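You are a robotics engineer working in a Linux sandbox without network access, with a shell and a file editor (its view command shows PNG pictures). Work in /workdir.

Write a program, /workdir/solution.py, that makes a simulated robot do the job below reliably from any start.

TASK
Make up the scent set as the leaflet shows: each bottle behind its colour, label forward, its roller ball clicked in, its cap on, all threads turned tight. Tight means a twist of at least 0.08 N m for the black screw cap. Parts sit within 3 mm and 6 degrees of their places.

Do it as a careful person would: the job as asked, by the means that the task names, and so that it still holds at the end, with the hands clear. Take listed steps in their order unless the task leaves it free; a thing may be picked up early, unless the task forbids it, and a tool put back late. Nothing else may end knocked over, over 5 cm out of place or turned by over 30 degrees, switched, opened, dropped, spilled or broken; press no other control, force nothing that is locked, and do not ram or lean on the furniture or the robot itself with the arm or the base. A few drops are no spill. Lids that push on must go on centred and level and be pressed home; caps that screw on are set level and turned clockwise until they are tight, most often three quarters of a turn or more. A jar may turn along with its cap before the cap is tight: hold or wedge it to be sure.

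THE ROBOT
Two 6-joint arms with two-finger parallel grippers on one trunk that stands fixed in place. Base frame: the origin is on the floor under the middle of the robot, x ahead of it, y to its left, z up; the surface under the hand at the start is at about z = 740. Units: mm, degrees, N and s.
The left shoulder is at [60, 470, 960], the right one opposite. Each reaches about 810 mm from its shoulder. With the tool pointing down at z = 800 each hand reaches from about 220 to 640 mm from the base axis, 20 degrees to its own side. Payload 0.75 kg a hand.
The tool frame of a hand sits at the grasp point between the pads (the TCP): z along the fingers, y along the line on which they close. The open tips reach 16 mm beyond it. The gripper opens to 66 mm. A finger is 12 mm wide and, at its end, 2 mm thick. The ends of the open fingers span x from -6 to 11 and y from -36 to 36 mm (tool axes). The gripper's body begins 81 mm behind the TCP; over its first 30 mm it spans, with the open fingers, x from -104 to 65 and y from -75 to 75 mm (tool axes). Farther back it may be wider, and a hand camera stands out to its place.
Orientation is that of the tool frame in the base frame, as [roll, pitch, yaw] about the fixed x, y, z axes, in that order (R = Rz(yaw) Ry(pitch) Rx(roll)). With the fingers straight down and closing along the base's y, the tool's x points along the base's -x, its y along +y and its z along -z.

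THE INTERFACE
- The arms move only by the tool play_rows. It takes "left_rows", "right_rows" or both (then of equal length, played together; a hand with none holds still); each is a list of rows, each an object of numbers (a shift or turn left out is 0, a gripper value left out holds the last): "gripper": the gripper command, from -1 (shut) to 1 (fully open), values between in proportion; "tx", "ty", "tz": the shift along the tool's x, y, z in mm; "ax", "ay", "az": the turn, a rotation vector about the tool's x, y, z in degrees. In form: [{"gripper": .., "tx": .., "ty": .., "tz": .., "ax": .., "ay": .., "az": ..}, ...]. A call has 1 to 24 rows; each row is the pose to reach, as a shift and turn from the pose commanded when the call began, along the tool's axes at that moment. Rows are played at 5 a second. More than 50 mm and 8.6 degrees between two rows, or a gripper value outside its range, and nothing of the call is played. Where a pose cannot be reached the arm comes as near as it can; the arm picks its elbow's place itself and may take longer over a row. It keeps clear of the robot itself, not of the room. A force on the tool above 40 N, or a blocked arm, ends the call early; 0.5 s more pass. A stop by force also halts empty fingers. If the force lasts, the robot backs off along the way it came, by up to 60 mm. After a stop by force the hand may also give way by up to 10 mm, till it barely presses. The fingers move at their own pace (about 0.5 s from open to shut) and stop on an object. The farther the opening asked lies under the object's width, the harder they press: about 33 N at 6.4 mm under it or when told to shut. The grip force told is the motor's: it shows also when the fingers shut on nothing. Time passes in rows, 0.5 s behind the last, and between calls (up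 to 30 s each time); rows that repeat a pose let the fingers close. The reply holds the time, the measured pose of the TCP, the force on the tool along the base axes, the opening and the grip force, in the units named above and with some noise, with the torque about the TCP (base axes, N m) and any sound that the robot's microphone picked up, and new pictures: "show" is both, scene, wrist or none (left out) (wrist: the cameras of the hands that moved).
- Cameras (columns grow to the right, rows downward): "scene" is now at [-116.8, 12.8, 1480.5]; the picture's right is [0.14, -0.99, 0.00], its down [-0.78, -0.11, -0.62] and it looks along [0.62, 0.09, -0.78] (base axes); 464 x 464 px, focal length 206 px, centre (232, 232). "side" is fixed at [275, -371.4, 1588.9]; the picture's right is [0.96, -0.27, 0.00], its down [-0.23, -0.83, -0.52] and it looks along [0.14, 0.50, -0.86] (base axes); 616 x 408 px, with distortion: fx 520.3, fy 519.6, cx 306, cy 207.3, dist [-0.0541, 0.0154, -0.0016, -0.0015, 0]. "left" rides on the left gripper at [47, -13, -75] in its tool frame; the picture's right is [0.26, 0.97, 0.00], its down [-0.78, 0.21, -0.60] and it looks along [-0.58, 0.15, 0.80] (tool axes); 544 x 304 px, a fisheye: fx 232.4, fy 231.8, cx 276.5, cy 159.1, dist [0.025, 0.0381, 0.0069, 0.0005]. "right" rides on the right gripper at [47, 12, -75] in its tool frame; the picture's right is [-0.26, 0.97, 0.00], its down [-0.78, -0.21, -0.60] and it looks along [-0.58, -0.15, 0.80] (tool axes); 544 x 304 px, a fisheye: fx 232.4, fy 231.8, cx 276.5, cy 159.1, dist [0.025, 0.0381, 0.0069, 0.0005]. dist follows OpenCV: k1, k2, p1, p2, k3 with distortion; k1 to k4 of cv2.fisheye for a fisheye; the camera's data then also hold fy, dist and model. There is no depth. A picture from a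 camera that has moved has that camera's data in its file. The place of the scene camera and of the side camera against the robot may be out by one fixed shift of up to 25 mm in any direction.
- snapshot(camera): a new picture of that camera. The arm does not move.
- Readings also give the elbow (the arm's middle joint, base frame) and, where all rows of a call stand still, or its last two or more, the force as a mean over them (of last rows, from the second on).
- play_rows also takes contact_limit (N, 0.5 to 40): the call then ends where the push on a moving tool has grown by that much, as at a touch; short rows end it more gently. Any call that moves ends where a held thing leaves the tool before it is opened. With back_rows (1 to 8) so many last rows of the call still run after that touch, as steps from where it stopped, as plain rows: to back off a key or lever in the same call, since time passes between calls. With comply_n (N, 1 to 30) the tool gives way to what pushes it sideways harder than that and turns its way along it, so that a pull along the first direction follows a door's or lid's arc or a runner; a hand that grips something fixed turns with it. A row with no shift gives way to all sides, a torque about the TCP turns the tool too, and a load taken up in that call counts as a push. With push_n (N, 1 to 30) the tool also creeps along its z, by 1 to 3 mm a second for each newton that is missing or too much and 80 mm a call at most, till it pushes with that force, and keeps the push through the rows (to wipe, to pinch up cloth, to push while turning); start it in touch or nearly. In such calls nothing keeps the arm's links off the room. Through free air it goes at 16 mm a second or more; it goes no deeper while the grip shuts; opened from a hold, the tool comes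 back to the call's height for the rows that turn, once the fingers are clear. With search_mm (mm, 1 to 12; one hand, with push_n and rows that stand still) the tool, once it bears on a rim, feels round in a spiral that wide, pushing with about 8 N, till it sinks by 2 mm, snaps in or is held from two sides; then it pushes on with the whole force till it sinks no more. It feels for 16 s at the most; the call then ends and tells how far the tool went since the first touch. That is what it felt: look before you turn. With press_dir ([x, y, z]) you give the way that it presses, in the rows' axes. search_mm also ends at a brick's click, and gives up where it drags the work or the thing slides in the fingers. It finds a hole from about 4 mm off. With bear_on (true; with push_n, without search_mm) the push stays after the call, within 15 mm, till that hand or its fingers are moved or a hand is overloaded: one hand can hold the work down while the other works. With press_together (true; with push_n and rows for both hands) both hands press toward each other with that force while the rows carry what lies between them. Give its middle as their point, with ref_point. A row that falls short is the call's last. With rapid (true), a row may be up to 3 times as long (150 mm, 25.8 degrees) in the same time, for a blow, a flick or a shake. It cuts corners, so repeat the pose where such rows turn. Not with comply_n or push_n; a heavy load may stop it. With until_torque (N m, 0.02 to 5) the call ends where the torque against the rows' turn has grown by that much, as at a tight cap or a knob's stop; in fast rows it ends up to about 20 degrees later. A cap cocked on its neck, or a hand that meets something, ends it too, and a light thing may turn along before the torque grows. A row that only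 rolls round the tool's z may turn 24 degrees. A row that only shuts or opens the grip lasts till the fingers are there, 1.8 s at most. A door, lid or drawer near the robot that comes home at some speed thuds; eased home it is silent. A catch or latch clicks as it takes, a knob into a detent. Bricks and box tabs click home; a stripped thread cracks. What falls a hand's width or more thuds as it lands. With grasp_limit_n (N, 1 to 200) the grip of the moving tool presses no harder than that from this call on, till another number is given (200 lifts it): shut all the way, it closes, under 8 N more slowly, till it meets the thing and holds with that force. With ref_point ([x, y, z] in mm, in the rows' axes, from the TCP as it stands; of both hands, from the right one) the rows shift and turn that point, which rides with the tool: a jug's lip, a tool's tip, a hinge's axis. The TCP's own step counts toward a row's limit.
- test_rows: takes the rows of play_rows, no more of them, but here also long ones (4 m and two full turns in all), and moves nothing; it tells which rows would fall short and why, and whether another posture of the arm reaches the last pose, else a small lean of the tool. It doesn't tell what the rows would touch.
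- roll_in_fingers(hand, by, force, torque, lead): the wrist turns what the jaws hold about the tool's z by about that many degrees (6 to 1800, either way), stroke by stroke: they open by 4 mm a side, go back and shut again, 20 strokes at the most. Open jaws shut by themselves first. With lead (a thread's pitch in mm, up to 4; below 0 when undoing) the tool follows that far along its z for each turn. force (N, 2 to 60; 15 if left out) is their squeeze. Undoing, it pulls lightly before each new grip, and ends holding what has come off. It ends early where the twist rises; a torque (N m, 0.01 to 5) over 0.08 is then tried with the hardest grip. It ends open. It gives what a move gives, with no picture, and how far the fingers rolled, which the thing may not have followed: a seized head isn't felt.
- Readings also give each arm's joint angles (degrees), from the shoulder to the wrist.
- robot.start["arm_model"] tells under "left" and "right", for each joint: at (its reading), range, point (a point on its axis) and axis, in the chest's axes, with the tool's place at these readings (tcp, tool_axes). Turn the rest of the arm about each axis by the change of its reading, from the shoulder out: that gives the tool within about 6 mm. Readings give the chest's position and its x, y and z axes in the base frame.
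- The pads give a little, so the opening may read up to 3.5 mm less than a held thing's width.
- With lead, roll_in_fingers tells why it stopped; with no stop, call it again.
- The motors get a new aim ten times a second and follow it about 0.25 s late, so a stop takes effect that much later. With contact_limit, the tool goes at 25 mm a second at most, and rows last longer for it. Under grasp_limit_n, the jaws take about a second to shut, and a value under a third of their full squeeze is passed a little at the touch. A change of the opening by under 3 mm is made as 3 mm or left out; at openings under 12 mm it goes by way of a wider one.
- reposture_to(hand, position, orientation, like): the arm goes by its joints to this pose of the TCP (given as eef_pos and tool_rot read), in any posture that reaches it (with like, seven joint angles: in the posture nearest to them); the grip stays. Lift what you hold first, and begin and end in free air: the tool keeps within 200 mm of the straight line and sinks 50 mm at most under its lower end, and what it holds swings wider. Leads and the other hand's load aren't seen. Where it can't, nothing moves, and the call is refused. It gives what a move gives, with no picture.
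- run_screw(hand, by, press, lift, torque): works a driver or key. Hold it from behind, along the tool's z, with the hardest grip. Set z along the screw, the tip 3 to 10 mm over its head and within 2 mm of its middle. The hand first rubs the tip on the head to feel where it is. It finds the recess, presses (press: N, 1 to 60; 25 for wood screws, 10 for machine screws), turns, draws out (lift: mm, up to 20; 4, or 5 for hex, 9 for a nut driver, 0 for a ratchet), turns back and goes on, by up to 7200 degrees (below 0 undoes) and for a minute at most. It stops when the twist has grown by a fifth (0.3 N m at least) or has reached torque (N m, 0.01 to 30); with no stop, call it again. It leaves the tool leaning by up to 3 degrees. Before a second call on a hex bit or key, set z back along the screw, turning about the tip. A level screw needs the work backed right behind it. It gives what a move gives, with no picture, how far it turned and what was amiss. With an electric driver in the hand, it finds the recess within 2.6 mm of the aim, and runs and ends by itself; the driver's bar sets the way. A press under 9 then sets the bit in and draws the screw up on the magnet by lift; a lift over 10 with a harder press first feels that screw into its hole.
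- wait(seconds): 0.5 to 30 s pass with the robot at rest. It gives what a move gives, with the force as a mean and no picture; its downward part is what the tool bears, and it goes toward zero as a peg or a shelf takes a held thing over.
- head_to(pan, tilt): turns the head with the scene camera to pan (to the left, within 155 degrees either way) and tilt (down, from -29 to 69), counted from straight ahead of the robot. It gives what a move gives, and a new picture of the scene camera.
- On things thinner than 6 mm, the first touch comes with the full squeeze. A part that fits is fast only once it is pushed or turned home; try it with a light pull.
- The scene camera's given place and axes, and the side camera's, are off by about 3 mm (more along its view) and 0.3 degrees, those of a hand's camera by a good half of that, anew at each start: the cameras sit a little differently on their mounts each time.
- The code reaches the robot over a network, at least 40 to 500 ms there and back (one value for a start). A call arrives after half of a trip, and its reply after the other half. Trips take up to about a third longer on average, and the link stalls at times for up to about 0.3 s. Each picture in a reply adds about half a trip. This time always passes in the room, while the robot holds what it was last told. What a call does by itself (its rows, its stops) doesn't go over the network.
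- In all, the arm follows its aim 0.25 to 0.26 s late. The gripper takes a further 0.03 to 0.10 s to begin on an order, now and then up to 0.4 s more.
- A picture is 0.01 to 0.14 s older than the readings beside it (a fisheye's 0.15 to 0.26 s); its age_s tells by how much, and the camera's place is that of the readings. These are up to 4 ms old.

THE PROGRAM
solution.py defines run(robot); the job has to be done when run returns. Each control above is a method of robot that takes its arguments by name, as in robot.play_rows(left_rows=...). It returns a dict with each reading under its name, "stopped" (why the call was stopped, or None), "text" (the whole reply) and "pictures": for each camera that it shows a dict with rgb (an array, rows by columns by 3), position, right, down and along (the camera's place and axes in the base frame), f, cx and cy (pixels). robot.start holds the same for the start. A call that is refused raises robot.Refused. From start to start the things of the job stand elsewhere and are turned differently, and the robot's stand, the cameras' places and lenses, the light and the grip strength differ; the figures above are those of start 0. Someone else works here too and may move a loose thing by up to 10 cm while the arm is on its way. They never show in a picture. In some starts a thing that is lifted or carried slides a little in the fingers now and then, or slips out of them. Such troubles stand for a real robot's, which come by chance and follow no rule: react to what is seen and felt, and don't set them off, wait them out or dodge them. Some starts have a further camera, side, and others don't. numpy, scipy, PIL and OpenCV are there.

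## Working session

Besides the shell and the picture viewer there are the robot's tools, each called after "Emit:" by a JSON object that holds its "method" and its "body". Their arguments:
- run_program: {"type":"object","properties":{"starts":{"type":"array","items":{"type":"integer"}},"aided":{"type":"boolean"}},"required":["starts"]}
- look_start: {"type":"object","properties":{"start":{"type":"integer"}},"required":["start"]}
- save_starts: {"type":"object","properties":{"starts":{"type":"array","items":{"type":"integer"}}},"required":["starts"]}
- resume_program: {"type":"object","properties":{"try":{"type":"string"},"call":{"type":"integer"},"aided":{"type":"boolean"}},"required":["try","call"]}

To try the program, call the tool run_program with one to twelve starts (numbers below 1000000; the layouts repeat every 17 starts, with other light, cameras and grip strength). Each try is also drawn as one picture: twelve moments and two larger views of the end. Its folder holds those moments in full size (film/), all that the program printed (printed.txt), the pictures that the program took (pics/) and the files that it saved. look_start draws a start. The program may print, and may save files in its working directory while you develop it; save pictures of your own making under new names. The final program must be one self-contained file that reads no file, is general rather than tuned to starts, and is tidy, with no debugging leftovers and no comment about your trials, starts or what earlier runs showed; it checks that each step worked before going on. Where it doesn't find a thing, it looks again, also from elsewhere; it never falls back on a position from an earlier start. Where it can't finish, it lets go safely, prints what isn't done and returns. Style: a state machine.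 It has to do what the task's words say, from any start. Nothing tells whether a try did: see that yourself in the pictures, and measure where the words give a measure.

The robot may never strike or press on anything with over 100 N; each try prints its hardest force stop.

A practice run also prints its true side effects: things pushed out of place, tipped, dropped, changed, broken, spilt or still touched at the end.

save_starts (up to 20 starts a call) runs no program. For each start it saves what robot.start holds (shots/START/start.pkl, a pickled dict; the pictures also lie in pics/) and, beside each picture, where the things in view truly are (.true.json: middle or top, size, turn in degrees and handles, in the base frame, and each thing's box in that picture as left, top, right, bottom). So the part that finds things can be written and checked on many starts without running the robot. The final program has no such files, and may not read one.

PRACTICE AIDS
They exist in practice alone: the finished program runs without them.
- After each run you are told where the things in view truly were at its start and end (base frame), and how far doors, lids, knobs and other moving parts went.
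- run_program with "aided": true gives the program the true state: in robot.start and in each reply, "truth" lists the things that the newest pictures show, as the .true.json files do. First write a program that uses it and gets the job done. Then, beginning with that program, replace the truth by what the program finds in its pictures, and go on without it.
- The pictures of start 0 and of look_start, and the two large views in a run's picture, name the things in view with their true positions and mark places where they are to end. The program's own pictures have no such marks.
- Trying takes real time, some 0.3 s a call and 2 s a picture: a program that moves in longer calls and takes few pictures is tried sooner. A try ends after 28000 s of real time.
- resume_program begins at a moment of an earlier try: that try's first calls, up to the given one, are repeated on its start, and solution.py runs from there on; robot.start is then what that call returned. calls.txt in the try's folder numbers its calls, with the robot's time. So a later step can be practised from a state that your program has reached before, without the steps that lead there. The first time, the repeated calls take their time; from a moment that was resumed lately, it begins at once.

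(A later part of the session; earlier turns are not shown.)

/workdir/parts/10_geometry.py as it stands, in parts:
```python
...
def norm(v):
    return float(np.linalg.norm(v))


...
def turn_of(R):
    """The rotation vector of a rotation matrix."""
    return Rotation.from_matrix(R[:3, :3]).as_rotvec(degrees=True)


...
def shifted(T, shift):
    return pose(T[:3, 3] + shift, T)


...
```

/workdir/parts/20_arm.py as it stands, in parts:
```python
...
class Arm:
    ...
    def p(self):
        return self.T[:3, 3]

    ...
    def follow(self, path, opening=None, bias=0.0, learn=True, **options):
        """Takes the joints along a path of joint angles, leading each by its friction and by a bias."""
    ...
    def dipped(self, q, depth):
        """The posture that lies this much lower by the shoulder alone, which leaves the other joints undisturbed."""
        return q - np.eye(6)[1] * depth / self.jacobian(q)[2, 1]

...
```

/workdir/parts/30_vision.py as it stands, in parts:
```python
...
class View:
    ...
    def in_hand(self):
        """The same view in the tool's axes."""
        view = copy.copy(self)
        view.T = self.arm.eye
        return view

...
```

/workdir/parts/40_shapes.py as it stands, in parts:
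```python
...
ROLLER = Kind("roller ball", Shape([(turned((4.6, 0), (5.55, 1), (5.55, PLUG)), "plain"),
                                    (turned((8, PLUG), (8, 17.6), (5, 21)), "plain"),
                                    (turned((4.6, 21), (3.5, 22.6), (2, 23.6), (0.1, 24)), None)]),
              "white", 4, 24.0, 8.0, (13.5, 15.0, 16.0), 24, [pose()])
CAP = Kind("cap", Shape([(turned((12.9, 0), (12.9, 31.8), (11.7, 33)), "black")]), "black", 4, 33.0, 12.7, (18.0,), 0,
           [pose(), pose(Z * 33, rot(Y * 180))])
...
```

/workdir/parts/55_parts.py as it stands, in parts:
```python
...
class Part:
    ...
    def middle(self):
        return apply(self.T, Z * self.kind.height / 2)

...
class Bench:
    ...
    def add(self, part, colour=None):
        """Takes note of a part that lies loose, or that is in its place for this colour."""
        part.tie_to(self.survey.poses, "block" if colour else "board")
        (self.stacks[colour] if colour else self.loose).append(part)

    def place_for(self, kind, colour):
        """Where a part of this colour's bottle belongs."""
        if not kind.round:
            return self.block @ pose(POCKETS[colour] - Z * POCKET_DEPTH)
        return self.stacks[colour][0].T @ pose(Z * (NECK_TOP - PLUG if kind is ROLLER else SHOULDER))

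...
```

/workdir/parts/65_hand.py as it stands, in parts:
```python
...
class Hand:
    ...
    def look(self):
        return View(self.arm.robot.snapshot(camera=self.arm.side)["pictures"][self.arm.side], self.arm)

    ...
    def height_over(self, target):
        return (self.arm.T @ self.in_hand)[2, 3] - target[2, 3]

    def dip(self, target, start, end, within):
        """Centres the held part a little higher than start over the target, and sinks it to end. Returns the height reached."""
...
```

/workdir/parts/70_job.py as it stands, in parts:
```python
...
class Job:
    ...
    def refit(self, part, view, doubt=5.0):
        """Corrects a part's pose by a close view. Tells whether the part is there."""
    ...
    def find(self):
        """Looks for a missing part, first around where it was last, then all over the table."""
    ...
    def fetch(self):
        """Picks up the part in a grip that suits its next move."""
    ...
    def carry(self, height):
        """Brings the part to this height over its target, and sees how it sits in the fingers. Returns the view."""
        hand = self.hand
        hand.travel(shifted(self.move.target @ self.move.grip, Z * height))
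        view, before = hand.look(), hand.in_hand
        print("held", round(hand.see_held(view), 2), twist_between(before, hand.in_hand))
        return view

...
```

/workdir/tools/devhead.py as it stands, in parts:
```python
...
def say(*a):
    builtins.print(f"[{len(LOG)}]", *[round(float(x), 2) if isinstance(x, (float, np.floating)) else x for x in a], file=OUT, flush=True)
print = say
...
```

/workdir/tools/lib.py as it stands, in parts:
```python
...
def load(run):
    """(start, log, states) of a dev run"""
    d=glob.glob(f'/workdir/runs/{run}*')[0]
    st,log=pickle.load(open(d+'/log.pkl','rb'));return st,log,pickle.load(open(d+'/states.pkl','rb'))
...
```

```bash
cd /workdir && cat parts/70_job.py tools/devhead.py tools/lib.py tools/build.sh tools/resume.py exp/e8.py
```

```text
# ---------------------------------------------------------------- the job

class Job:
    """The state machine. Each state is a method that returns the next one."""

    def __init__(self, robot):
        self.robot = robot
        self.arms = [Arm(robot, "left"), Arm(robot, "right")]
        self.survey = Survey(self.arms)
        self.bench = Bench(self.survey)
        self.planner = Planner(self.bench, self.arms)
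        self.hands = [Hand(arm, self.planner) for arm in self.arms]
        self.hand = self.colour = self.kind = self.part = self.move = None
        self.last_seen, self.troubles, self.state = None, 0, "orient"

    def run(self):
        while self.state:
            self.step()

    def step(self):
        try:
            self.state = getattr(self, self.state)()
        except Trouble as trouble:
            print(f"Trouble in {self.state}: {trouble}")
            self.troubles += 1
            self.state = "recover" if self.troubles < 25 else "finish"

    def use(self, arm):
        """Gives the room to one arm."""
        self.hand = self.hands[self.arms.index(arm)]
        self.hands[1 - self.arms.index(arm)].park()
        return self.hand

    # getting to know the table

    def orient(self):
        """Finds the board and the block with the scene camera."""
        for hand in self.hands:
            arm = hand.arm
            self.survey.see_fingers(View(self.robot.start["pictures"][arm.side], arm))
            hand.go(arm.sweep(arm.q, arm.solve(tool_down([330, 440 * arm.sign, 990], 0))))
            hand.parked = True
        view = View(self.robot.snapshot(camera="scene")["pictures"]["scene"])
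        board, board_score = best_match(view, BOARD_PATTERN, TABLE_Z + BOARD_HEIGHT, (480, 70), 200, range(-30, 31, 2), 6)
        block, block_score = best_match(view, BLOCK_PATTERN, board[2, 3] + BLOCK_HEIGHT, (430, 70), 230, range(0, 360, 5), 4)
        print("scene", board_score, block_score)
        self.survey.place("board", board, [15, 15, 0.3, 0.1, 0.1, 2])
        self.survey.place("block", block, [15, 15, 2, 3, 3, 4])
        return "take_stock"

    def measure_block(self, hand, looks):
        """Fits the block, and with it the arm, to views from these headings and distances. Returns how many agreed."""
        agreed = 0
        for heading, distance in looks:
            block = self.bench.block
            view = hand.view_of(block[:3, 3], distance, hand.heading_to(block[:3, 3]) + heading * hand.arm.sign)
            if view is None:
                continue
            hiding = [corners for part in self.bench.parts for corners in part.corners]
            seen_at = None
            if not agreed:
                yaws = heading_of(block[:3, 0]) + np.arange(-12, 13, 2)
                seen_at, score = best_match(view, BLOCK_PATTERN, block[2, 3], block[:3, 3], 80, yaws, 2.5, view.free_of(hiding))
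                print("match", score, twist_between(block, seen_at))
            if self.survey.update(view, "block", hiding, seen_at):
                agreed += 1
                self.survey.update(view, "board", hiding + BLOCK.corners(self.bench.block))
            print("block", agreed, hand.arm.offsets, self.bench.block[:3, 3])
        return agreed

    def take_stock(self):
        """Calibrates each arm on the block, and finds the parts at its end of the board."""
        for arm, kinds in zip(self.arms, (BOTTLES.values(), (CAP, ROLLER))):
            hand = self.use(arm)
            self.measure_block(hand, [(0, 150), (70, 100), (-70, 100)])
            middle = apply(self.bench.board, [0, 220 * arm.sign, 15 + 10 * arm.sign])
            views = [view for view in (hand.view_of(middle, 150, heading * arm.sign, 15) for heading in (-80, 0, 80)) if view]
            for view in views:
                print("board", self.survey.update(view, "board", BLOCK.corners(self.bench.block)))
            for kind in kinds:
                for part in self.bench.search(kind, views)[:kind.count]:
                    self.bench.add(part)
            for part in self.bench.loose:
                for view, free in self.bench.sights(part, views):
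                    part.read_marks(view, free)
        for part in self.bench.loose:
            print(part.kind.name, part.middle, round(part.tilt), part.votes)
        return "choose"

    def choose(self):
        """Goes by the leaflet: the block, then all bottles, all roller balls and all caps."""
        if not self.planner.block_is_handy():
            return "slide_block"
        for level, colour in itertools.product(range(3), COLOURS):
            if len(self.bench.stacks[colour]) == level:
                self.colour, self.kind = colour, (BOTTLES[colour], ROLLER, CAP)[level]
                parts = [part for part in self.bench.loose if part.kind is self.kind]
                if not parts:
                    return "find"
                self.part = min(parts, key=lambda part: part.middle[0] + 2 * part.tilt)
                return "fetch" if self.part.sure else "examine"
        return "finish"

    def slide_block(self):
        """Draws the heavy block along the table to where both hands can work on it."""
        path = self.planner.block_path()
        chosen = self.planner.block_grip(path)
        if chosen is None:
            raise Trouble("no grip on the block is within reach")
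        arm, grip, thickness, path = chosen
        hand = self.use(arm)
        hand.travel(backed(self.bench.block @ grip, HOVER + 10), thickness + 2 * FINGER_GAP)
        self.survey.doubt("block", [1, 1, 0.5, 0.3, 0.3, 0.5])
        print("hover", self.survey.update(hand.look(), "block"))
        tool = self.bench.block @ grip
        hand.move(backed(tool, 20))
        arm.settle(backed(tool, 20), PINCH, within=1.5, height=3.0)
        hand.move(tool, step=10)
        arm.rest(0)
        print("width", arm.width, twist_between(tool, arm.T))
        print("arrived", hand.drag(grip, path))
        hand.release(thickness)
        self.survey.doubt("board", [2, 2, 0, 0, 0, 0.4])
        self.measure_block(hand, [(0, 110), (70, 90)])
        return "choose"

    # fetching

    def refit(self, part, view, doubt=5.0):
        """Corrects a part's pose by a close view. Tells whether the part is there."""
        held = self.hand.held.kind.shape.corners(view.tool @ self.hand.in_hand) if self.hand.held else ()
        sights = self.bench.sights(part, [view], held)
        T, score = None, 0.0
        for shift in (0, X, -X, Y, -Y) if sights else ():
            guess = Part(part.kind, shifted(part.T, 1.5 * doubt * shift))
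            T, score = max((T, score), self.bench.fit_resting(guess, sights, doubt, (12, 6, 3, 2)), key=lambda fit: fit[1])
            if score > 0.75:
                break
        print("refit", part.kind.name, round(score, 2), twist_between(part.T, T) if score else None)
        if score < 0.55:
            return False
        part.T = T
        part.read_marks(*sights[0])
        return True

    def lose(self, part):
        """Forgets where a part was, but for a hint where to look for it."""
        self.last_seen = part.middle
        if part in self.bench.loose:
            self.bench.loose.remove(part)
        return "find"

    def find(self):
        """Looks for a missing part, first around where it was last, then all over the table."""
        board = self.bench.board
        areas = [apply(board, [0, y, 15]) for y in (220, 0, -220)] + [np.array([280, y, TABLE_Z + 15]) for y in (220, -30, -250)]
        if self.last_seen is not None:
            areas = [np.r_[self.last_seen[:2], board[2, 3] + 15]] + sorted(areas, key=lambda area: norm(area - self.last_seen))
        for area in areas:
            hand = self.use(min(self.arms, key=lambda arm: norm(arm.shoulder - area)))
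            views = [hand.view_of(area, 150, hand.heading_to(area) + heading, 15) for heading in (-75, 0, 75)]
            found = self.bench.search(self.kind, [view for view in views if view])
            missing = self.kind.count - sum(part.kind is self.kind for part in self.bench.parts)
            for part in found[:missing]:
                for view, free in self.bench.sights(part, [view for view in views if view]):
                    part.read_marks(view, free)
                print("found", part.kind.name, part.middle, part.tilt, part.votes)
                self.bench.add(part)
            if found:
                return "choose"
        raise Trouble(f"no {self.kind.name} is to be seen")

    def examine(self):
        """Looks at the faces that have not been seen, to find a bottle's label or a cap's opening."""
        part = self.part
        hand = self.use(min(self.arms, key=lambda arm: norm(arm.shoulder - part.middle)))
        for _ in range(4):
            faces = [(vote, normal) for vote, (_, normal) in zip(part.votes, part.marks()) if normal[2] > -0.5]
            normal = max(faces, key=lambda face: face[0] - 0.01 * abs(wrap(heading_of(-face[1]) - hand.heading_to(part.middle))) / 18)[1]
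            view = hand.view_of(part.middle, 70, heading_of(-normal), 15)
            if view and not self.refit(part, view):
                return self.lose(part)
            print("examine", part.votes)
            if part.sure:
                return "fetch"
        raise Trouble("unsure")

    def fetch(self):
        """Picks up the part in a grip that suits its next move."""
        part, below = self.part, self.bench.stacks[self.colour]
        self.move = move = self.planner.plan(part, self.bench.place_for(self.kind, self.colour), below)
        if move is None:
            raise Trouble(f"the {part.kind.name} is out of reach")
        hand, expected = self.use(move.arm), part.T
        hand.travel(backed(part.T @ move.grip, HOVER), 2 * (part.kind.radius + FINGER_GAP))
        if not self.refit(part, hand.look()):
            return self.lose(part)
        change = twist_between(expected, part.T)
        if norm(change[:3]) > 14 or norm(change[3:]) > 15:
            return "choose"
        hand.take(part, move.grip)
        print("took", part.kind.name, hand.arm.width, hand.in_hand[:3, 3], inverse(move.grip)[:3, 3])
        if norm(move.target[:3, 3] - self.bench.place_for(self.kind, self.colour)[:3, 3]) > 1:
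            return "set_down"
        return {ROLLER: "click_roller", CAP: "screw_cap"}.get(self.kind, "seat_bottle")

    def carry(self, height):
        """Brings the part to this height over its target, and sees how it sits in the fingers. Returns the view."""
        hand = self.hand
        hand.travel(shifted(self.move.target @ self.move.grip, Z * height))
        view, before = hand.look(), hand.in_hand
        print("held", round(hand.see_held(view), 2), twist_between(before, hand.in_hand))
        return view

    def set_down(self):
        hand = self.hand
        self.carry(20)
        hand.dip(self.move.target, 0, -3, within=2.0)
        part = hand.release(2 * self.kind.radius)
        part.T = self.move.target
        self.bench.add(part)
        return "choose"

    # assembling

    def seat_bottle(self):
        hand = self.hand
        view = self.carry(POCKET_DEPTH + 22)
        hiding = [corners for part in self.bench.parts for corners in part.corners] + self.kind.shape.corners(view.tool @ hand.in_hand)
        block, score = BLOCK.fit(self.bench.block, [(view, view.free_of(hiding))], [3, 3, 0.7, 0.3, 0.3, 1.5])
        print("block", round(score, 2), twist_between(self.bench.block, block))
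        target = block @ pose(POCKETS[self.colour] - Z * POCKET_DEPTH)
        for _ in range(4):
            if hand.dip(target, POCKET_DEPTH, POCKET_DEPTH - 9, within=1.0) < POCKET_DEPTH - 4:
                break
        else:
            raise Trouble("the bottle does not go into its pocket")
        hand.go(hand.arm.line(hand.tool_for(target), 4), learn=False)
        hand.go([hand.arm.dipped(hand.arm.q, hand.height_over(target) + 3)], learn=False)
        print("  seated", (hand.arm.T @ hand.in_hand)[:3, 3] - target[:3, 3], hand.arm.force)
        part = hand.release(2 * self.kind.radius)
        part.T = target
        if not self.refit(part, hand.look(), 1.5):
            return self.lose(part)
        print("in block", (inverse(block) @ part.T)[:3, 3], part.votes)
        self.bench.add(part, self.colour)
        return "choose"

    def click_roller(self):
        return None

    def screw_cap(self):
        return None

    def recover(self):
        hand = self.hand
        if hand.held:
            return None
        if self.part and self.part not in self.bench.parts:
            self.last_seen = hand.arm.p
        return "choose"

    def finish(self):
        for hand in self.hands:
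            hand.park()


def run(robot):
    Job(robot).run()


# ================================================================ development harness
import pickle, time, traceback, glob, io, builtins
np.set_printoptions(precision=2, suppress=True, linewidth=200)
OUT = open("out.txt", "w")
LOG, STATES = [], []
def say(*a):
    builtins.print(f"[{len(LOG)}]", *[round(float(x), 2) if isinstance(x, (float, np.floating)) else x for x in a], file=OUT, flush=True)
print = say
class Recorder:
    def __init__(self, robot):
        self._robot, self.start, self.Refused = robot, robot.start, robot.Refused
        self.last = robot.start; self.time = robot.start["time"]
    def __getattr__(self, name):
        def call(**kw):
            try:
                d = getattr(self._robot, name)(**kw)
            except self.Refused as e:
                LOG.append((name, kw, {"refused": str(e)})); say("REFUSED", name, e); raise
            LOG.append((name, kw, d)); self.last = d; self.time = d.get("time", self.time)
            if d.get("stopped"): say("STOPPED", name, d["stopped"])
            if d.get("sound") or d.get("sounds"): say("SOUND", d.get("sound") or d.get("sounds"))
            return d
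        return call
def _named():
    return {"robot": None, **{k.name: k for k in [*BOTTLES.values(), ROLLER, CAP]}, **{n: v for n, v in globals().items() if isinstance(v, type) and v.__module__ == Job.__module__}}
def freeze(job):
    ids = {id(v): k for k, v in _named().items() if v is not None}; ids[id(job.robot)] = "robot"
    f = io.BytesIO(); p = pickle.Pickler(f); p.persistent_id = lambda o: ids.get(id(o)); p.dump(job); return f.getvalue()
def thaw(blob, robot):
    names = {**_named(), "robot": robot}
    u = pickle.Unpickler(io.BytesIO(blob)); u.persistent_load = names.get; return u.load()
def run(robot):
    rec = Recorder(robot)
    try:
        if globals().get("RESUME") and robot.start["time"] > 1:
            job = thaw(base64.b64decode(RESUME), rec); say("resumed in", job.state, robot.start["time"])
        else:
            job = Job(rec)
        if "experiment" in globals(): return experiment(job, rec)
        while job.state and job.state != globals().get("STOP_AT"):
            STATES.append((len(LOG), job.state, freeze(job))); say("==", job.state, job.colour, "t=%.0f" % rec.time)
            job.step()
    except Exception:
        traceback.print_exc(file=OUT); traceback.print_exc()
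    finally:
        OUT.flush()
        try: STATES.append((len(LOG), job.state, freeze(job)))
        except Exception: pass
        pickle.dump((robot.start, LOG), open("log.pkl", "wb")); pickle.dump(STATES, open("states.pkl", "wb"))
import pickle,sys,time,types,glob,json,os
sys.path.insert(0,'/workdir/tools')
from mont import mont
for _f in sorted(glob.glob('/workdir/parts/*.py')):
    exec(compile(open(_f).read(),_f,'exec'))
np.set_printoptions(precision=2,suppress=True,linewidth=170)
def fake(n): return types.SimpleNamespace(start=pickle.load(open(f'/workdir/shots/{n}/start.pkl','rb')))
def truth(n):
    out=[]
    for f in sorted(glob.glob(f'/workdir/shots/{n}/pics/*.true.json')):
        for t in json.load(open(f))['things']:
            if not any(o['name']==t['name'] and o['centre']==t['centre'] for o in out): out.append(t)
    return out
def canvas(view,s=2,gain=None):
    im=view.rgb[...,::-1].astype(np.float32)
    im=np.clip(im*(gain or min(2.5,0.6/view.exposure)),0,255).astype(np.uint8)
    return cv2.resize(im,None,fx=s,fy=s,interpolation=cv2.INTER_CUBIC)
def dots(im,view,P,col=(0,0,255),s=2,r=0):
    for p in (view.project(np.asarray(P,float))+0.5)*s-0.5:
        x,y=int(round(p[0])),int(round(p[1]))
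        if 0<=x<im.shape[1] and 0<=y<im.shape[0]:
            if r: cv2.circle(im,(x,y),r,col,-1)
            else: im[y,x]=col
def draw(im,view,shape,T,col=(0,0,255),s=2,sp=1.0,r=0):
    for P,N,c in shape.edges(T,view.eye,sp): dots(im,view,P,col,s,r)
def kept(run):
    out=[]
    for k in pickle.load(open(glob.glob(f'/workdir/runs/{run}*/keep.pkl')[0],'rb')):
        v=View(k['picture']);v.T=k['T'];v.tag=k['tag'];v.toolT=k['tool'];v.width=k['width'];v.truth=k['truth'];out.append(v)
    return out
def crop(im,view,P,half,s):
    c=((view.project(np.array(P,float))+.5)*s).astype(int)
    im=cv2.copyMakeBorder(im,600,600,600,600,0);return im[c[1]+600-half:c[1]+600+half,c[0]+600-half:c[0]+600+half].copy()
def replay(n,run='010'):
    """views of a survey run, with the run's final calibration"""
    d=glob.glob(f'/workdir/runs/{run}_start{n}')[0]
    st,log=pickle.load(open(d+'/log.pkl','rb'));P,cal=pickle.load(open(d+'/survey.pkl','rb'))
    r=types.SimpleNamespace(start=st);arms={s:Arm(r,s) for s in('left','right')}
    for a,(o,e) in zip(arms.values(),cal): a.offsets,a.eye=o,e
    V=[];tr=list(st['truth'])
    for k,kw,d in log:
        if 'time' in d:
            for a in arms.values(): a.read(d)
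        if k=='snapshot':
            c=kw['camera'];V.append(View(d['pictures'][c],arms.get(c)))
            for t in d['truth']:
                if 'centre' in t and not any(o['name']==t['name'] and norm(np.array(o['centre'])-t['centre'])<5 for o in tr): tr.append(t)
    g=(P['block'][:3,3]-[t for t in tr if 'marble' in t['name']][0]['centre'])*[1,1,0]
    for t in tr: t['p']=np.array(t['centre'])+g
    return r,arms,P,V,tr
def showfit(shape,T,view,free,s=4,half=140,floor=-1e9):
    im=canvas(view,s);im[cv2.resize(free,None,fx=s,fy=s,interpolation=0)==0]//=2
    for P,N,c in shape.edges(T,view.eye,2.5*norm(T[:3,3]-view.eye)/view.focal[0]):
        off,vis,f=view.find_edges(P,N,c,2,free);ok=f&(abs(off)<1)&(P[:,2]>floor)
        for m,col in((ok,(0,255,0)),(f&~ok,(0,255,255)),(vis&~f,(0,0,255))):
            if m.any(): dots(im,view,P[m],col,s,1)
    return crop(im,view,np.vstack(shape.corners(T)).mean(0)[None][0],half,s)
def load(run):
    """(start, log, states) of a dev run"""
    d=glob.glob(f'/workdir/runs/{run}*')[0]
    st,log=pickle.load(open(d+'/log.pkl','rb'));return st,log,pickle.load(open(d+'/states.pkl','rb'))
def thaw(blob):
    import io
    names={'robot':None,**{k.name:k for k in [*BOTTLES.values(),ROLLER,CAP]},**{n:v for n,v in globals().items() if isinstance(v,type)}}
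    u=pickle.Unpickler(io.BytesIO(blob));u.persistent_load=names.get;return u.load()
def job_at(run,call):
    st,log,S=load(run);return thaw([s for s in S if s[0]<=call][-1][2]),log
def view_at(job,log,call):
    """the View of the snapshot that was call number `call` (1-based)"""
    for k,kw,d in log[max(0,call-3):call]:
        if 'left_eef_pos' in d:
            for a in job.arms: a.read(d)
    k,kw,d=log[call-1];c=kw['camera'];return View(d['pictures'][c],dict(zip(('left','right'),job.arms)).get(c))
def joint_log(run,side):
    """per call of that arm: (call, rows, command, reading, reply)"""
    st,log,S=load(run);arm=Arm(types.SimpleNamespace(start=st),side);C=arm.forward(arm.reading);cq=arm.reading.copy();out=[]
    for i,(k,kw,d) in enumerate(log):
        if side+'_rows' not in kw: continue
        r=kw[side+'_rows'][-1];C=C@pose([r.get(x,0) for x in('tx','ty','tz')],rot([r.get(x,0) for x in('ax','ay','az')]));arm.read(d)
        if d['stopped']: C=arm.forward(arm.reading)
        cq=arm.refine(C,arm.reading);out.append((i+1,len(kw[side+'_rows']),cq,arm.reading.copy(),d))
    return out
#!/bin/bash
# build.sh [extra files]: development build
cd /workdir; cat parts/*.py "$@" tools/devhead.py > solution.py; python3 -m py_compile solution.py && wc -l solution.py
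# resume.py RUN CALL : writes exp/resume.py with the job's state at that call
import pickle,sys,glob,base64
S=pickle.load(open(glob.glob(f'/workdir/runs/{sys.argv[1]}*/states.pkl')[0],'rb'))
n,state,blob=[s for s in S if s[0]==int(sys.argv[2])][-1 if len(sys.argv)<4 else int(sys.argv[3])]
open('/workdir/exp/resume.py','w').write(f'\nimport base64\nRESUME = {base64.b64encode(blob)!r}\n');print(n,state,len(blob))

def truth_of(robot, name, near):
    ts = [t for t in robot.last.get("truth") or [] if name in t["name"] and "centre" in t]
    return min(ts, key=lambda t: norm(np.array(t["centre"]) - near)) if ts else None

def experiment(job, robot):
    hand = job.hand; arm = hand.arm; bottle = job.bench.stacks[job.colour][0]
    view = job.carry(PLUG + 32)
    job.refit(bottle, view, 4)
    target = job.bench.place_for(ROLLER, job.colour)
    hand.move(shifted(hand.tool_for(target), Z * (PLUG + 20)), 10)
    view = hand.look(); job.refit(bottle, view, 1.5); b = hand.in_hand; say(hand.see_held(view), twist_between(b, hand.in_hand))
    target = job.bench.place_for(ROLLER, job.colour)
    h = hand.dip(target, PLUG, PLUG - 7, 0.6)
    hand.look(); say(truth_of(robot, "roller", target[:3, 3]), truth_of(robot, "pink", target[:3, 3]))
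    foot = (arm.T @ hand.in_hand)[:3, 3]; q0 = arm.q
    for f in (3, 6, 10, 14, 18, 22, 26, 30):
        d = arm.follow([arm.dipped(arm.q, max(hand.height_over(target), 0.5))], bias=arm.bias_for(-Z * f, foot), learn=False)
        say(f, (arm.T @ hand.in_hand)[:3, 3] - target[:3, 3], arm.force, arm.q - q0, d["text"].split("\n")[0][:100], [l for l in d["text"].split("\n") if "sound" in l or "click" in l])
        if d["stopped"]: break
    say([k for k in d])
    hand.look(); say(truth_of(robot, "roller", target[:3, 3]))
    part = hand.release(16); hand.look(); say(truth_of(robot, "roller", target[:3, 3]))
```

```bash
cd /workdir && cat runs/018*/out.txt | head -60; python3 - <<'E'
import pickle,glob
st,log=pickle.load(open(glob.glob('runs/018*/log.pkl')[0],'rb'))
for i,(k,kw,d) in enumerate(log):
    t=d['text']
    print(i+1,k,[l for l in t.split('\n') if not l.startswith(('left_','right_','chest','head','time'))][:6])
print(log[-8][2]['text'])
E
```

```text
[0] resumed in click_roller 364.7
[3] held 0.65 [-0.82 -0.11 -0.04  0.05 -0.62 -0.04]
[3] refit pink bottle 0.94 [-0.42  3.67 -0.45 -0.    0.   -1.71]
[5] refit pink bottle 0.52 [-0.51 -0.15  0.05  0.    0.   -5.82]
[5] 0.71 [-0.22 -0.15  0.02  0.08 -0.76 -0.03]
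[13]   above [-0.17  0.14  0.3 ]
[14]   dipped [-0.71 -1.14  0.54] [0.4 0.3 4.1]
[15] {'name': 'roller ball', 'centre': [245.0, -113.0, 832.0], 'size': [16.0, 16.0, 24.0], 'yaw': 0.0, 'tilt': 1, 'foot_top_z': [820.0, 845.0]} {'name': 'pink scent bottle', 'centre': [245.0, -112.0, 788.0], 'size': [28.0, 28.0, 75.0], 'yaw': 92.0, 'tilt': 2, 'foot_top_z': [750.0, 826.0]}
[16] 3 [-0.91 -0.78 -1.36] [-2.2 -5.7  8.4] [ 0.03  0.18  0.14  0.04 -0.41  0.  ] time: 385.1 []
[17] 6 [-0.7  -0.09 -1.92] [-0.4 -1.1 17.3] [ 0.02  0.23  0.17  0.11 -0.69 -0.05] time: 386.2 []
[18] 10 [-0.2   0.56 -3.11] [-0.9 -1.8 24.3] [-0.02  0.42  0.12  0.15 -0.92 -0.02] time: 387.2 []
[19] 14 [ 0.23  1.04 -3.28] [-3.  -4.1 32.5] [-0.07  0.42  0.16  0.22 -1.15 -0.11] time: 388.3 []
[20] STOPPED play_rows stopped in row 2 (right hand): the force on the tool passed its limit at 40 N (the readings are from after the stop); the commanded pose is now the measured one
[20] 18 [-0.    1.58 -3.27] [0.4 1.1 1.7] [-0.08  0.44  0.13  0.37 -1.2  -0.19] time: 389.4 []
[20] ['stopped', 'text', 'time', 'left_eef_pos', 'left_tool_rot', 'left_wrist_force', 'left_wrist_torque', 'left_width', 'left_grasp_force', 'left_joint angles', 'left_elbow', 'right_eef_pos', 'right_tool_rot', 'right_wrist_force', 'right_wrist_torque', 'right_width', 'right_grasp_force', 'right_joint angles', 'right_elbow', "right joints allow a turn about the tool's z of", 'chest position', 'chest axes', 'head pan, tilt', 'stops so far', 'stopped in row 2 (right hand)', 'truth', 'pictures']
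[21] {'name': 'roller ball', 'centre': [246.0, -111.0, 829.0], 'size': [16.0, 16.0, 24.0], 'yaw': 0.0, 'tilt': 1, 'foot_top_z': [817.0, 841.0]}
[25] {'name': 'roller ball', 'centre': [245.0, -111.0, 829.0], 'size': [16.0, 16.0, 24.0], 'yaw': 0.0, 'tilt': 0, 'foot_top_z': [817.0, 841.0]}
1 play_rows ["right joints allow a turn about the tool's z of: [120.0, -220.0]"]
2 play_rows ["right joints allow a turn about the tool's z of: [190.0, -150.0]"]
3 snapshot ['taken']
4 play_rows ["right joints allow a turn about the tool's z of: [190.0, -150.0]"]
5 snapshot ['taken']
6 play_rows ["right joints allow a turn about the tool's z of: [190.0, -150.0]"]
7 play_rows ["right joints allow a turn about the tool's z of: [190.0, -150.0]"]
8 play_rows ["right joints allow a turn about the tool's z of: [190.0, -150.0]"]
9 play_rows ["right joints allow a turn about the tool's z of: [190.0, -150.0]"]
10 play_rows ["right joints allow a turn about the tool's z of: [190.0, -150.0]"]
11 play_rows ["right joints allow a turn about the tool's z of: [190.0, -150.0]"]
12 play_rows ["right joints allow a turn about the tool's z of: [190.0, -150.0]"]
13 play_rows ["right joints allow a turn about the tool's z of: [190.0, -150.0]"]
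14 play_rows ["right joints allow a turn about the tool's z of: [190.0, -150.0]"]
15 snapshot ['taken']
16 play_rows ["right joints allow a turn about the tool's z of: [190.0, -150.0]"]
17 play_rows ["right joints allow a turn about the tool's z of: [190.0, -150.0]"]
18 play_rows ["right joints allow a turn about the tool's z of: [190.0, -150.0]", 'heard: snap']
19 play_rows ["right joints allow a turn about the tool's z of: [190.0, -150.0]"]
20 play_rows ["right joints allow a turn about the tool's z of: [190.0, -150.0]", 'stops so far: 1, the hardest at 40 N', 'stopped in row 2 (right hand): the force on the tool passed its limit at 40 N (the readings are from after the stop); the commanded pose is now the measured one']
21 snapshot ['taken']
22 play_rows ["right joints allow a turn about the tool's z of: [190.0, -150.0]", 'stops so far: 1, the hardest at 40 N']
23 play_rows ["right joints allow a turn about the tool's z of: [190.0, -150.0]", 'stops so far: 1, the hardest at 40 N']
24 play_rows ["right joints allow a turn about the tool's z of: [190.0, -150.0]", 'stops so far: 1, the hardest at 40 N']
25 snapshot ['taken']
time: 387.2
left_eef_pos: [323.0, 428.3, 992.4]
left_tool_rot: [-176.5, -0.5, -179.7]
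left_wrist_force: [9.8, -2.4, 1.1]
left_wrist_torque: [0.04, -0.3, -0.04]
left_width: 40.0
left_grasp_force: 0.1
left_joint angles: [6.4, -15.8, 0.0, 119.9, 3.6, 76.1, 5.8]
left_elbow: [35.9, 472.9, 1264.8]
right_eef_pos: [250.6, -119.8, 839.9]
right_tool_rot: [178.0, -4.5, -101.0]
right_wrist_force: [-0.9, -1.8, 24.3]
right_wrist_torque: [0.17, -0.13, -0.01]
right_width: 14.3
right_grasp_force: 26.6
right_joint angles: [61.2, 22.9, 0.0, 102.6, 0.6, 59.4, -18.1]
right_elbow: [143.1, -320.1, 1213.0]
right joints allow a turn about the tool's z of: [190.0, -150.0]
chest position: [-0.3, 0.1, 960.0]
chest axes: [[1.0, 0.0, 0.0002], [0.0, 1.0, -0.0001], [-0.0002, 0.0001, 1.0]]
head pan, tilt: [-3.3, 46.6]
heard: snap
```

```bash
cd /workdir && ls runs; cat runs/017_start1/out.txt | head -150
```

```text
002_start7
003_start0
004_start5
004_start9
005_start5
006_start5
007_start5
008_start14
009_start14
010_start10
010_start13
010_start14
010_start15
010_start16
010_start4
010_start6
010_start7
010_start8
010_start9
011_start0
012_start0
013_start0
014_start0
014_start14
015_start0
016_start0
016_start1
017_start1
018_start1
[0] == orient None t=0
[3] scene 0.41 0.28
[3] == take_stock None t=6
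[5] match 0.6 [-20.   -7.5   0.    0.    0.   -2. ]
[5] block 1 [-0.46  0.07 -0.03 -1.56 -0.49 -0.31] [483.82  90.41 785.93]
[7] block 2 [-0.46  0.12 -0.04 -1.52 -0.46 -0.25] [483.53  90.24 786.1 ]
[9] block 3 [-0.31  0.08 -0.1  -1.8  -0.07  0.21] [482.7   91.74 786.05]
[15] board True
[15] board True
[15] board True
[18] match 0.61 [-12.5  -22.5    0.    -0.24   1.52   1.99]
[18] block 1 [ 0.66  0.02 -0.3  -0.65 -2.79  2.64] [483.64  89.51 785.57]
[20] block 2 [ 0.75  0.02 -0.42 -0.93 -2.48  2.9 ] [482.96  88.33 785.66]
[22] block 3 [ 0.72  0.07 -0.49 -0.82 -2.53  2.8 ] [482.97  88.61 785.64]
[28] board True
[28] board True
[28] board True
[28] pink bottle [480.19 270.17 788.97] 0 [ 0.6  -1.    0.   -0.76]
[28] green bottle [565.31 188.68 790.36] 0 [ 1.   -0.62  0.   -1.  ]
[28] purple bottle [474.88 194.75 789.55] 0 [ 0.64 -0.71  0.   -1.  ]
[28] orange bottle [570.82 263.87 789.58] 0 [ 1.76 -1.    0.   -0.63]
[28] cap [ 418.47 -223.23  768.18] 0 [ 0. -3.]
[28] cap [ 468.12 -238.53  768.88] 0 [ 0. -3.]
[28] cap [ 568.94 -244.9   769.74] 0 [ 0. -2.]
[28] cap [ 519.28 -229.62  769.43] 0 [ 0. -3.]
[28] roller ball [ 430.89 -158.49  768.26] 0 [0.]
[28] roller ball [ 474.8  -161.29  768.52] 0 [0.]
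[28] roller ball [ 563.29 -167.81  768.52] 0 [0.]
[28] roller ball [ 518.99 -164.62  768.25] 0 [0.]
[28] == choose None t=55
[28] == slide_block None t=55
[31] hover True
[36] width 25.5 [-0.63  1.1   1.09 -0.16  0.29  0.  ]
[38]   drag 1 24 [461.43  82.46 150.37] 23.21 2.9 0.91
[40]   drag 3 24 [443.77  76.03 145.2 ] 18.78 3.02 0.92
[42]   drag 5 24 [424.    69.53 139.88] 21.45 3.15 0.91
[44]   drag 7 24 [395.86  56.52 133.53] 31.21 2.48 0.35
[46]   drag 10 24 [373.93  52.29 126.57] 23.42 2.59 0.87
[48]   drag 12 24 [352.63  41.51 120.42] 25.58 2.42 0.83
[50]   drag 15 24 [332.82  26.14 114.12] 22.97 2.58 0.81
[52]   drag 17 24 [306.92   9.27 107.02] 32.44 1.96 0.78
[54]   drag 20 24 [302.92   0.65 101.62] 13.15 2.95 0.8
[54] Trouble in slide_block: the left arm cannot make a straight move
[54] == recover None t=87
[54] == choose None t=87
[54] == slide_block None t=87
[56] hover False
[60] width 0.0 [ 1.08 -0.52  1.34 -0.3  -0.21  0.1 ]
[62] arrived False
[67] match -0.0 [-62.5  -80.     0.     1.32  -0.49 -11.99]
[67] block 0 [-0.08  0.14 -0.04 -1.93 -0.7  -0.23] [440.74  66.47 779.01]
[69] match 0.02 [-80.   -80.     0.     1.32  -0.49 -11.99]
[69] block 0 [-0.08  0.14 -0.04 -1.93 -0.7  -0.23] [440.74  66.47 779.01]
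[69] == choose None t=108
[69] == slide_block None t=108
[71] hover False
[75] width 0.0 [ 2.18 -2.41  2.62 -0.36 -0.26  0.04]
[77] arrived False
[82] match 0.07 [-77.5  -32.5    0.     2.44  -2.63 -12.  ]
[82] block 0 [-0.08  0.14 -0.04 -1.93 -0.7  -0.23] [401.94  39.75 776.7 ]
[84] match 0.06 [-75.   -45.     0.     2.57  -2.49  -6.  ]
[84] block 0 [-0.08  0.14 -0.04 -1.93 -0.7  -0.23] [401.94  39.75 776.7 ]
[84] == choose None t=133
[84] == slide_block None t=133
[86] hover False
[90] width 0.0 [ 0.51 -0.71  0.32 -0.12 -0.04 -0.08]
[92] arrived False
[97] match 0.16 [-45.   -17.5    0.     3.71  -3.87 -11.97]
[97] block 1 [-0.4   0.31 -0.34 -2.14 -0.77 -0.3 ] [338.18   8.53 772.67]
[99] block 2 [-0.39  0.31 -0.3  -2.13 -0.79 -0.27] [337.56   8.49 773.41]
[99] == choose None t=157
[99] == slide_block None t=157
[101] hover True
[105] width 25.5 [ 1.92  1.24 -0.2   0.17 -0.28  0.08]
[107]   drag 2 9 [313.17  -1.83 109.62] 25.4 2.48 0.86
[109]   drag 5 9 [306.92  -4.8  103.82] 9.61 3.76 0.88
[111]   drag 5 9 [295.84 -10.2  102.18] 14.06 4.2 0.93
[113]   drag 7 9 [280.4  -18.69  97.48] 19.38 4.66 0.94
[115]   drag 8 9 [262.44 -26.28  92.83] 22.79 4.61 0.93
[116] arrived True
[121] match 0.76 [ 2.5  -2.5   0.    0.46  0.4  -0.  ]
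[121] block 1 [-0.38  0.27 -0.23 -2.1  -0.78 -0.22] [263.04 -27.58 773.35]
[123] block 2 [-0.37  0.29 -0.26 -2.15 -0.78 -0.2 ] [263.12 -27.95 773.32]
[123] == choose None t=184
[123] == fetch pink t=184
[126] refit pink bottle 0.95 [-10.06   4.03   0.64  -0.    -0.     2.62]
[132] took pink bottle 27.0 [19.04 -0.07 53.78] [19.71  0.   55.02]
[132] == seat_bottle pink t=196
[137] held 0.83 [ 0.16 -0.49 -0.08  0.98  0.78  0.89]
[137] block 0.92 [ 0.71  0.71 -0.07  0.03 -0.01 -0.23]
[138]   above [0.78 0.6  0.4 ]
[139]   dipped [-1.36  1.57 13.97] [-5.6 14.3  2.5]
[141]   seated [-0.4   0.25  0.59] [-6.3 17.3  7.7]
[145] refit pink bottle 0.82 [-0.29 -0.37  0.79 -0.   -0.   -0.19]
[145] in block [-82.86   9.3  -23.22] [ 0.6  -3.    0.   -0.76]
[145] == choose pink t=216
[145] == fetch green t=216
[147] refit green bottle 0.97 [-10.33   6.04  -1.36  -0.    -0.     0.79]
[153] took green bottle 27.0 [10.7  -0.08 60.11] [10.56  0.   57.99]
[153] == seat_bottle green t=228
[156] held 0.82 [ 0.55  0.08 -1.31  0.02  0.19 -0.43]
[156] block 0.95 [ 0.44  0.5  -0.8  -0.1  -0.22  0.19]
[158]   above [-0.02  0.16 -1.69]
[159]   dipped [-0.6   1.41 16.67] [-0.1 -0.5  3.5]
[161]   seated [-1.18  0.79  0.13] [-7.  18.2  5.2]
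[165] refit green bottle 0.88 [-0.51  0.44  0.25 -0.    0.   -0.25]
[165] in block [-27.04   9.49 -23.74] [ 2.54 -0.62  0.   -1.  ]
[165] == choose green t=246
[165] == fetch purple t=246
[169] refit purple bottle 0.83 [-10.04   5.75   0.17   0.    -0.    -0.41]
[174] took purple bottle 27.0 [ 0.46  0.11 59.33] [ 1.  0. 59.]
[174] == seat_bottle purple t=268
[177] held 0.86 [ 1.38 -0.24  0.92  0.15  0.72 -0.18]
[177] block 0.89 [ 0.06  0.39  0.5  -0.11 -0.04 -0.08]
[181]   above [0.54 0.69 0.39]
[182]   dipped [-1.57  1.41 18.82] [-1.5  3.7  3. ]
[184]   seated [-0.42 -0.39  1.7 ] [-5.1 13.2  7. ]
[188] refit purple bottle 0.9 [ 0.03 -0.69  0.72  0.   -0.    0.47]
[188] in block [ 26.8    9.   -23.29] [ 0.64 -0.71  0.   -1.  ]
[188] == choose purple t=289
[188] == fetch orange t=289
[191] refit orange bottle 0.82 [-10.81   6.08  -0.63   0.    -0.     0.68]
[196] took orange bottle 27.0 [ 0.41 -0.12 59.07] [ 1.  0. 59.]
[196] == seat_bottle orange t=304
[199] held 0.92 [ 0.01 -0.51 -1.09  0.69  0.02 -0.38]
[199] block 0.87 [-0.44  0.06  0.83 -0.14 -0.06 -0.25]
[204]   above [-0.41 -0.03 -1.46]
[205]   dipped [-0.43 -2.65 24.92] [-4.2 11.7 15.1]
[208]   above [-0.31 -0.15 -0.54]
[209]   dipped [-1.54  0.93 18.48] [-3.8  6.6  2.9]
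[211]   seated [-0.5  -0.35  0.9 ] [-5.1 10.4  5. ]
[215] refit orange bottle 0.99 [-0.54 -0.4   1.1  -0.   -0.   -0.96]
[215] in block [ 82.11   9.55 -22.9 ] [ 1.76 -1.    0.   -0.63]
[215] == choose orange t=331
[215] == fetch pink t=331
[218] refit roller ball 0.22 [-10.76  -2.07   0.01  -0.     0.     0.  ]
[218] == find pink t=338
[224] found roller ball [ 482.28 -159.57  766.72] 0.0 [0.]
[224] == choose pink t=347
[224] == fetch pink t=347
[226] refit roller ball 1.0 [-2.55 -1.38 -0.18 -0.   -0.    0.  ]
[233] took roller ball 14.3 [ 0.62  0.06 25.9 ] [ 1.  -0.  26.5]
```

View /workdir/start0/pics/000_side.png

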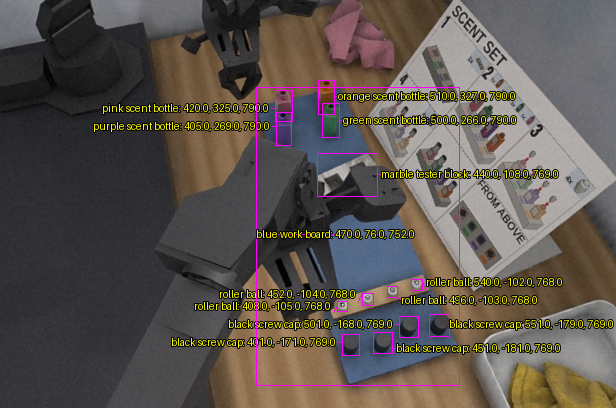

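```bash
cd /workdir && ls runs/018_start1 runs/018_start1/film; cat runs/018_start1/calls.txt | tail -30; python3 - <<'E'
import pickle,glob
st,log=pickle.load(open(glob.glob('runs/018*/log.pkl')[0],'rb'))
print(log[17][2].get('heard'))
for t in log[-1][2]['truth']: print(t)
E
```

```text
runs/018_start1:
calls.txt
film
film.png
log.pkl
out.txt
pics
printed.txt
solution.py
states.pkl

runs/018_start1/film:
00_0s.png
01_23s.png
02_45s.png
03_73s.png
04_91s.png
05_121s.png
06_146s.png
07_187s.png
08_221s.png
09_275s.png
10_328s.png
11_394s.png
229 359.1 s play_rows
230 360.5 s play_rows
231 362.0 s play_rows
232 363.0 s play_rows
233 364.7 s play_rows
234 365.8 s play_rows
235 369.0 s play_rows
236 369.2 s snapshot
237 370.6 s play_rows
238 370.7 s snapshot
239 372.2 s play_rows
240 373.6 s play_rows
241 375.0 s play_rows
242 376.5 s play_rows
243 377.9 s play_rows
244 379.4 s play_rows
245 380.8 s play_rows
246 382.2 s play_rows
247 383.9 s play_rows
248 384.0 s snapshot
249 385.1 s play_rows
250 386.2 s play_rows
251 387.2 s play_rows
252 388.3 s play_rows
253 389.4 s play_rows
254 389.5 s snapshot
255 390.6 s play_rows
256 391.7 s play_rows
257 393.3 s play_rows
258 393.5 s snapshot
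snap
{'name': 'marble tester block', 'centre': [251.0, -28.0, 757.0], 'size': [232.0, 72.0, 34.0], 'yaw': 92.0, 'tilt': 0, 'foot_top_z': [740.0, 774.0]}
{'name': 'pink scent bottle', 'centre': [245.0, -111.0, 788.0], 'size': [28.0, 28.0, 75.0], 'yaw': 92.0, 'tilt': 0, 'foot_top_z': [750.0, 825.0]}
{'name': 'green scent bottle', 'centre': [243.0, -56.0, 788.0], 'size': [28.0, 28.0, 75.0], 'yaw': 92.0, 'tilt': 0, 'foot_top_z': [750.0, 825.0]}
{'name': 'purple scent bottle', 'centre': [242.0, -2.0, 788.0], 'size': [28.0, 28.0, 75.0], 'yaw': 92.0, 'tilt': 0, 'foot_top_z': [750.0, 825.0]}
{'name': 'orange scent bottle', 'centre': [240.0, 54.0, 788.0], 'size': [28.0, 28.0, 75.0], 'yaw': 91.0, 'tilt': 0, 'foot_top_z': [750.0, 825.0]}
{'name': 'roller ball', 'centre': [423.0, -162.0, 768.0], 'size': [16.0, 16.0, 24.0], 'yaw': -94.0, 'tilt': 0, 'foot_top_z': [756.0, 780.0]}
{'name': 'black screw cap', 'centre': [409.0, -227.0, 769.0], 'size': [25.0, 25.0, 33.0], 'yaw': -94.0, 'tilt': 0, 'foot_top_z': [753.0, 786.0]}
{'name': 'roller ball', 'centre': [245.0, -111.0, 829.0], 'size': [16.0, 16.0, 24.0], 'yaw': 0.0, 'tilt': 0, 'foot_top_z': [817.0, 841.0]}
{'name': 'black screw cap', 'centre': [458.0, -242.0, 769.0], 'size': [25.0, 25.0, 33.0], 'yaw': -94.0, 'tilt': 0, 'foot_top_z': [753.0, 786.0]}
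{'name': 'roller ball', 'centre': [511.0, -169.0, 768.0], 'size': [16.0, 16.0, 24.0], 'yaw': -94.0, 'tilt': 0, 'foot_top_z': [756.0, 780.0]}
{'name': 'black screw cap', 'centre': [509.0, -234.0, 769.0], 'size': [25.0, 25.0, 33.0], 'yaw': -94.0, 'tilt': 0, 'foot_top_z': [753.0, 786.0]}
{'name': 'roller ball', 'centre': [554.0, -172.0, 768.0], 'size': [16.0, 16.0, 24.0], 'yaw': -94.0, 'tilt': 0, 'foot_top_z': [756.0, 780.0]}
{'name': 'black screw cap', 'centre': [558.0, -249.0, 769.0], 'size': [25.0, 25.0, 33.0], 'yaw': -94.0, 'tilt': 0, 'foot_top_z': [753.0, 786.0]}
{'name': 'blue work board', 'centre': [502.0, 13.0, 752.0], 'size': [600.0, 190.0, 24.0], 'yaw': -94.0, 'tilt': 0, 'foot_top_z': [740.0, 764.0]}
{'name': 'towel', 'centre': [712.0, 434.0, 766.0], 'corners': [[631.0, 381.0, 765.0], [752.0, 316.0, 748.0], [772.0, 542.0, 743.0], [732.0, 552.0, 759.0]], 'top_z': 806.0, 'own_corners': [[710.0, 341.0, 743.0], [773.0, 424.0, 743.0], [772.0, 542.0, 743.0], [653.0, 361.0, 773.0]], 'lies_open': 0.2}
```

```bash
cd /workdir && python3 - <<'E'
import pickle,glob,base64
S=pickle.load(open(glob.glob('runs/018*/states.pkl')[0],'rb'))
print([(s[0],s[1]) for s in S])
E
cat > exp/e9.py <<'E'

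def truth_of(robot, name, near):
    ts = [t for t in robot.last.get("truth") or [] if name in t["name"] and "centre" in t]
    t = min(ts, key=lambda t: norm(np.array(t["centre"]) - near)) if ts else None
    return t and {k: v for k, v in t.items() if k not in ("size", "name")}

def experiment(job, robot):
    hand = job.hand; arm = hand.arm; bench = job.bench; bottle = bench.stacks[job.colour][0]
    job.part.T = bench.place_for(ROLLER, job.colour); bench.add(job.part, job.colour)
    job.kind = CAP
    for _ in range(3):
        job.part = min([p for p in bench.loose if p.kind is CAP], key=lambda p: p.middle[0])
        job.part.T = shifted(job.part.T, [-8, -2, 0])
        s = job.fetch()
        if s == "screw_cap": break
        if s == "find": job.find()
    view = job.carry(55)
    job.refit(bottle, view, 4)
    target = bench.place_for(CAP, job.colour)
    say("in hand", hand.in_hand[:3, 3], turn_of(hand.in_hand), "q", arm.q)
    h = hand.dip(target, 28, 12, 0.8)
    hand.look(); say(truth_of(robot, "cap", target[:3, 3] + Z * 20), truth_of(robot, "pink", target[:3, 3]))
    for end in (8, 5, 3, 1, -1, -3):
        d = arm.follow([arm.dipped(arm.q, hand.height_over(target) - end)], learn=False)
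        say(end, (arm.T @ hand.in_hand)[:3, 3] - target[:3, 3], arm.force, arm.torque, d.get("heard"))
        if hand.height_over(target) > end + 2.5: break
    hand.look(); say(truth_of(robot, "cap", target[:3, 3] + Z * 20), truth_of(robot, "pink", target[:3, 3]))
E
python3 tools/resume.py 018 25 && tools/build.sh exp/resume.py exp/e9.py
```

```text
[(25, 'click_roller')]
25 click_roller 19515
1801 solution.py
```

Emit:
{"method": "resume_program", "body": {"try": "018_start1", "call": 258, "aided": true}}

```text
start 1: the program ran to its end; ended at 414 s after 16 calls; force stops 1, the hardest at 40 N; side effects: scent cap0 is still touched; picture: runs/019_start1/film.png
truly, at the start (base frame, mm): marble tester block middle [476.0, 85.0, 769.0], turned 153.0 degrees; pink scent bottle middle [474.0, 265.0, 790.0], turned -101.0 degrees; green scent bottle middle [558.0, 184.0, 790.0], turned -89.0 degrees; purple scent bottle middle [468.0, 190.0, 790.0], turned -85.0 degrees; orange scent bottle middle [564.0, 259.0, 790.0], turned -98.0 degrees; roller ball middle [421.0, -162.0, 768.0], turned -94.0 degrees; black screw cap middle [407.0, -226.0, 769.0], turned -94.0 degrees; roller ball middle [465.0, -165.0, 768.0], turned -94.0 degrees; black screw cap middle [456.0, -242.0, 769.0], turned -94.0 degrees; roller ball middle [509.0, -169.0, 768.0], turned -94.0 degrees; black screw cap middle [507.0, -234.0, 769.0], turned -94.0 degrees; roller ball middle [553.0, -172.0, 768.0], turned -94.0 degrees; black screw cap middle [556.0, -249.0, 769.0], turned -94.0 degrees; blue work board middle [500.0, 13.0, 752.0], turned -94.0 degrees
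truly, at the end (base frame, mm): marble tester block middle [251.0, -28.0, 757.0], turned 92.0 degrees; pink scent bottle middle [245.0, -112.0, 788.0], turned 92.0 degrees; green scent bottle middle [243.0, -56.0, 788.0], turned 92.0 degrees; purple scent bottle middle [242.0, -2.0, 788.0], turned 92.0 degrees; orange scent bottle middle [240.0, 54.0, 788.0], turned 91.0 degrees; roller ball middle [423.0, -162.0, 768.0], turned -94.0 degrees; black screw cap middle [244.0, -114.0, 842.0], turned -7.0 degrees; black screw cap middle [458.0, -242.0, 769.0], turned -94.0 degrees; roller ball middle [511.0, -169.0, 768.0], turned -94.0 degrees; black screw cap middle [509.0, -234.0, 769.0], turned -94.0 degrees; roller ball middle [554.0, -172.0, 768.0], turned -94.0 degrees; black screw cap middle [558.0, -249.0, 769.0], turned -94.0 degrees; blue work board middle [502.0, 13.0, 752.0], turned -94.0 degrees; towel middle [712.0, 434.0, 766.0], its own corners [[710.0, 341.0, 743.0], [773.0, 424.0, 743.0], [772.0, 542.0, 743.0], [653.0, 361.0, 773.0]], 20% lying open
```

```bash
cd /workdir && cat runs/019*/out.txt
```

```text
[0] resumed in click_roller 393.5
[2] refit cap 0.96 [-7.73  7.62 -0.94 -0.   -0.    0.  ]
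[7] took cap 23.9 [ 0.87 -0.07 29.6 ] [ 1.  0. 31.]
[9] held 0.96 [ 0.38 -0.17  0.02 -0.12 -0.71 -0.02]
[9] refit pink bottle 0.81 [-0.1   0.72  0.11 -0.    0.    2.26]
[9] in hand [ 1.25 -0.24 29.61] [  0.43 179.26   0.15] q [ 62.01  17.15  98.46  -1.31  64.92 -27.49]
[12]   above [-0.1   0.78 -0.33]
[13]   dipped [-2.2  -2.84 12.56] [-2.4 -1.9  2.9]
[14] {'centre': [244.0, -114.0, 844.0], 'yaw': -7.0, 'tilt': 3, 'foot_top_z': [827.0, 861.0]} {'centre': [245.0, -112.0, 788.0], 'yaw': 92.0, 'tilt': 2, 'foot_top_z': [750.0, 826.0]}
[15] 8 [-1.94 -2.91 10.82] [-4.1 -7.6  6.6] [0.02 0.   0.01] None
[16] {'centre': [244.0, -114.0, 842.0], 'yaw': -7.0, 'tilt': 3, 'foot_top_z': [825.0, 860.0]} {'centre': [245.0, -112.0, 788.0], 'yaw': 92.0, 'tilt': 2, 'foot_top_z': [750.0, 826.0]}
```

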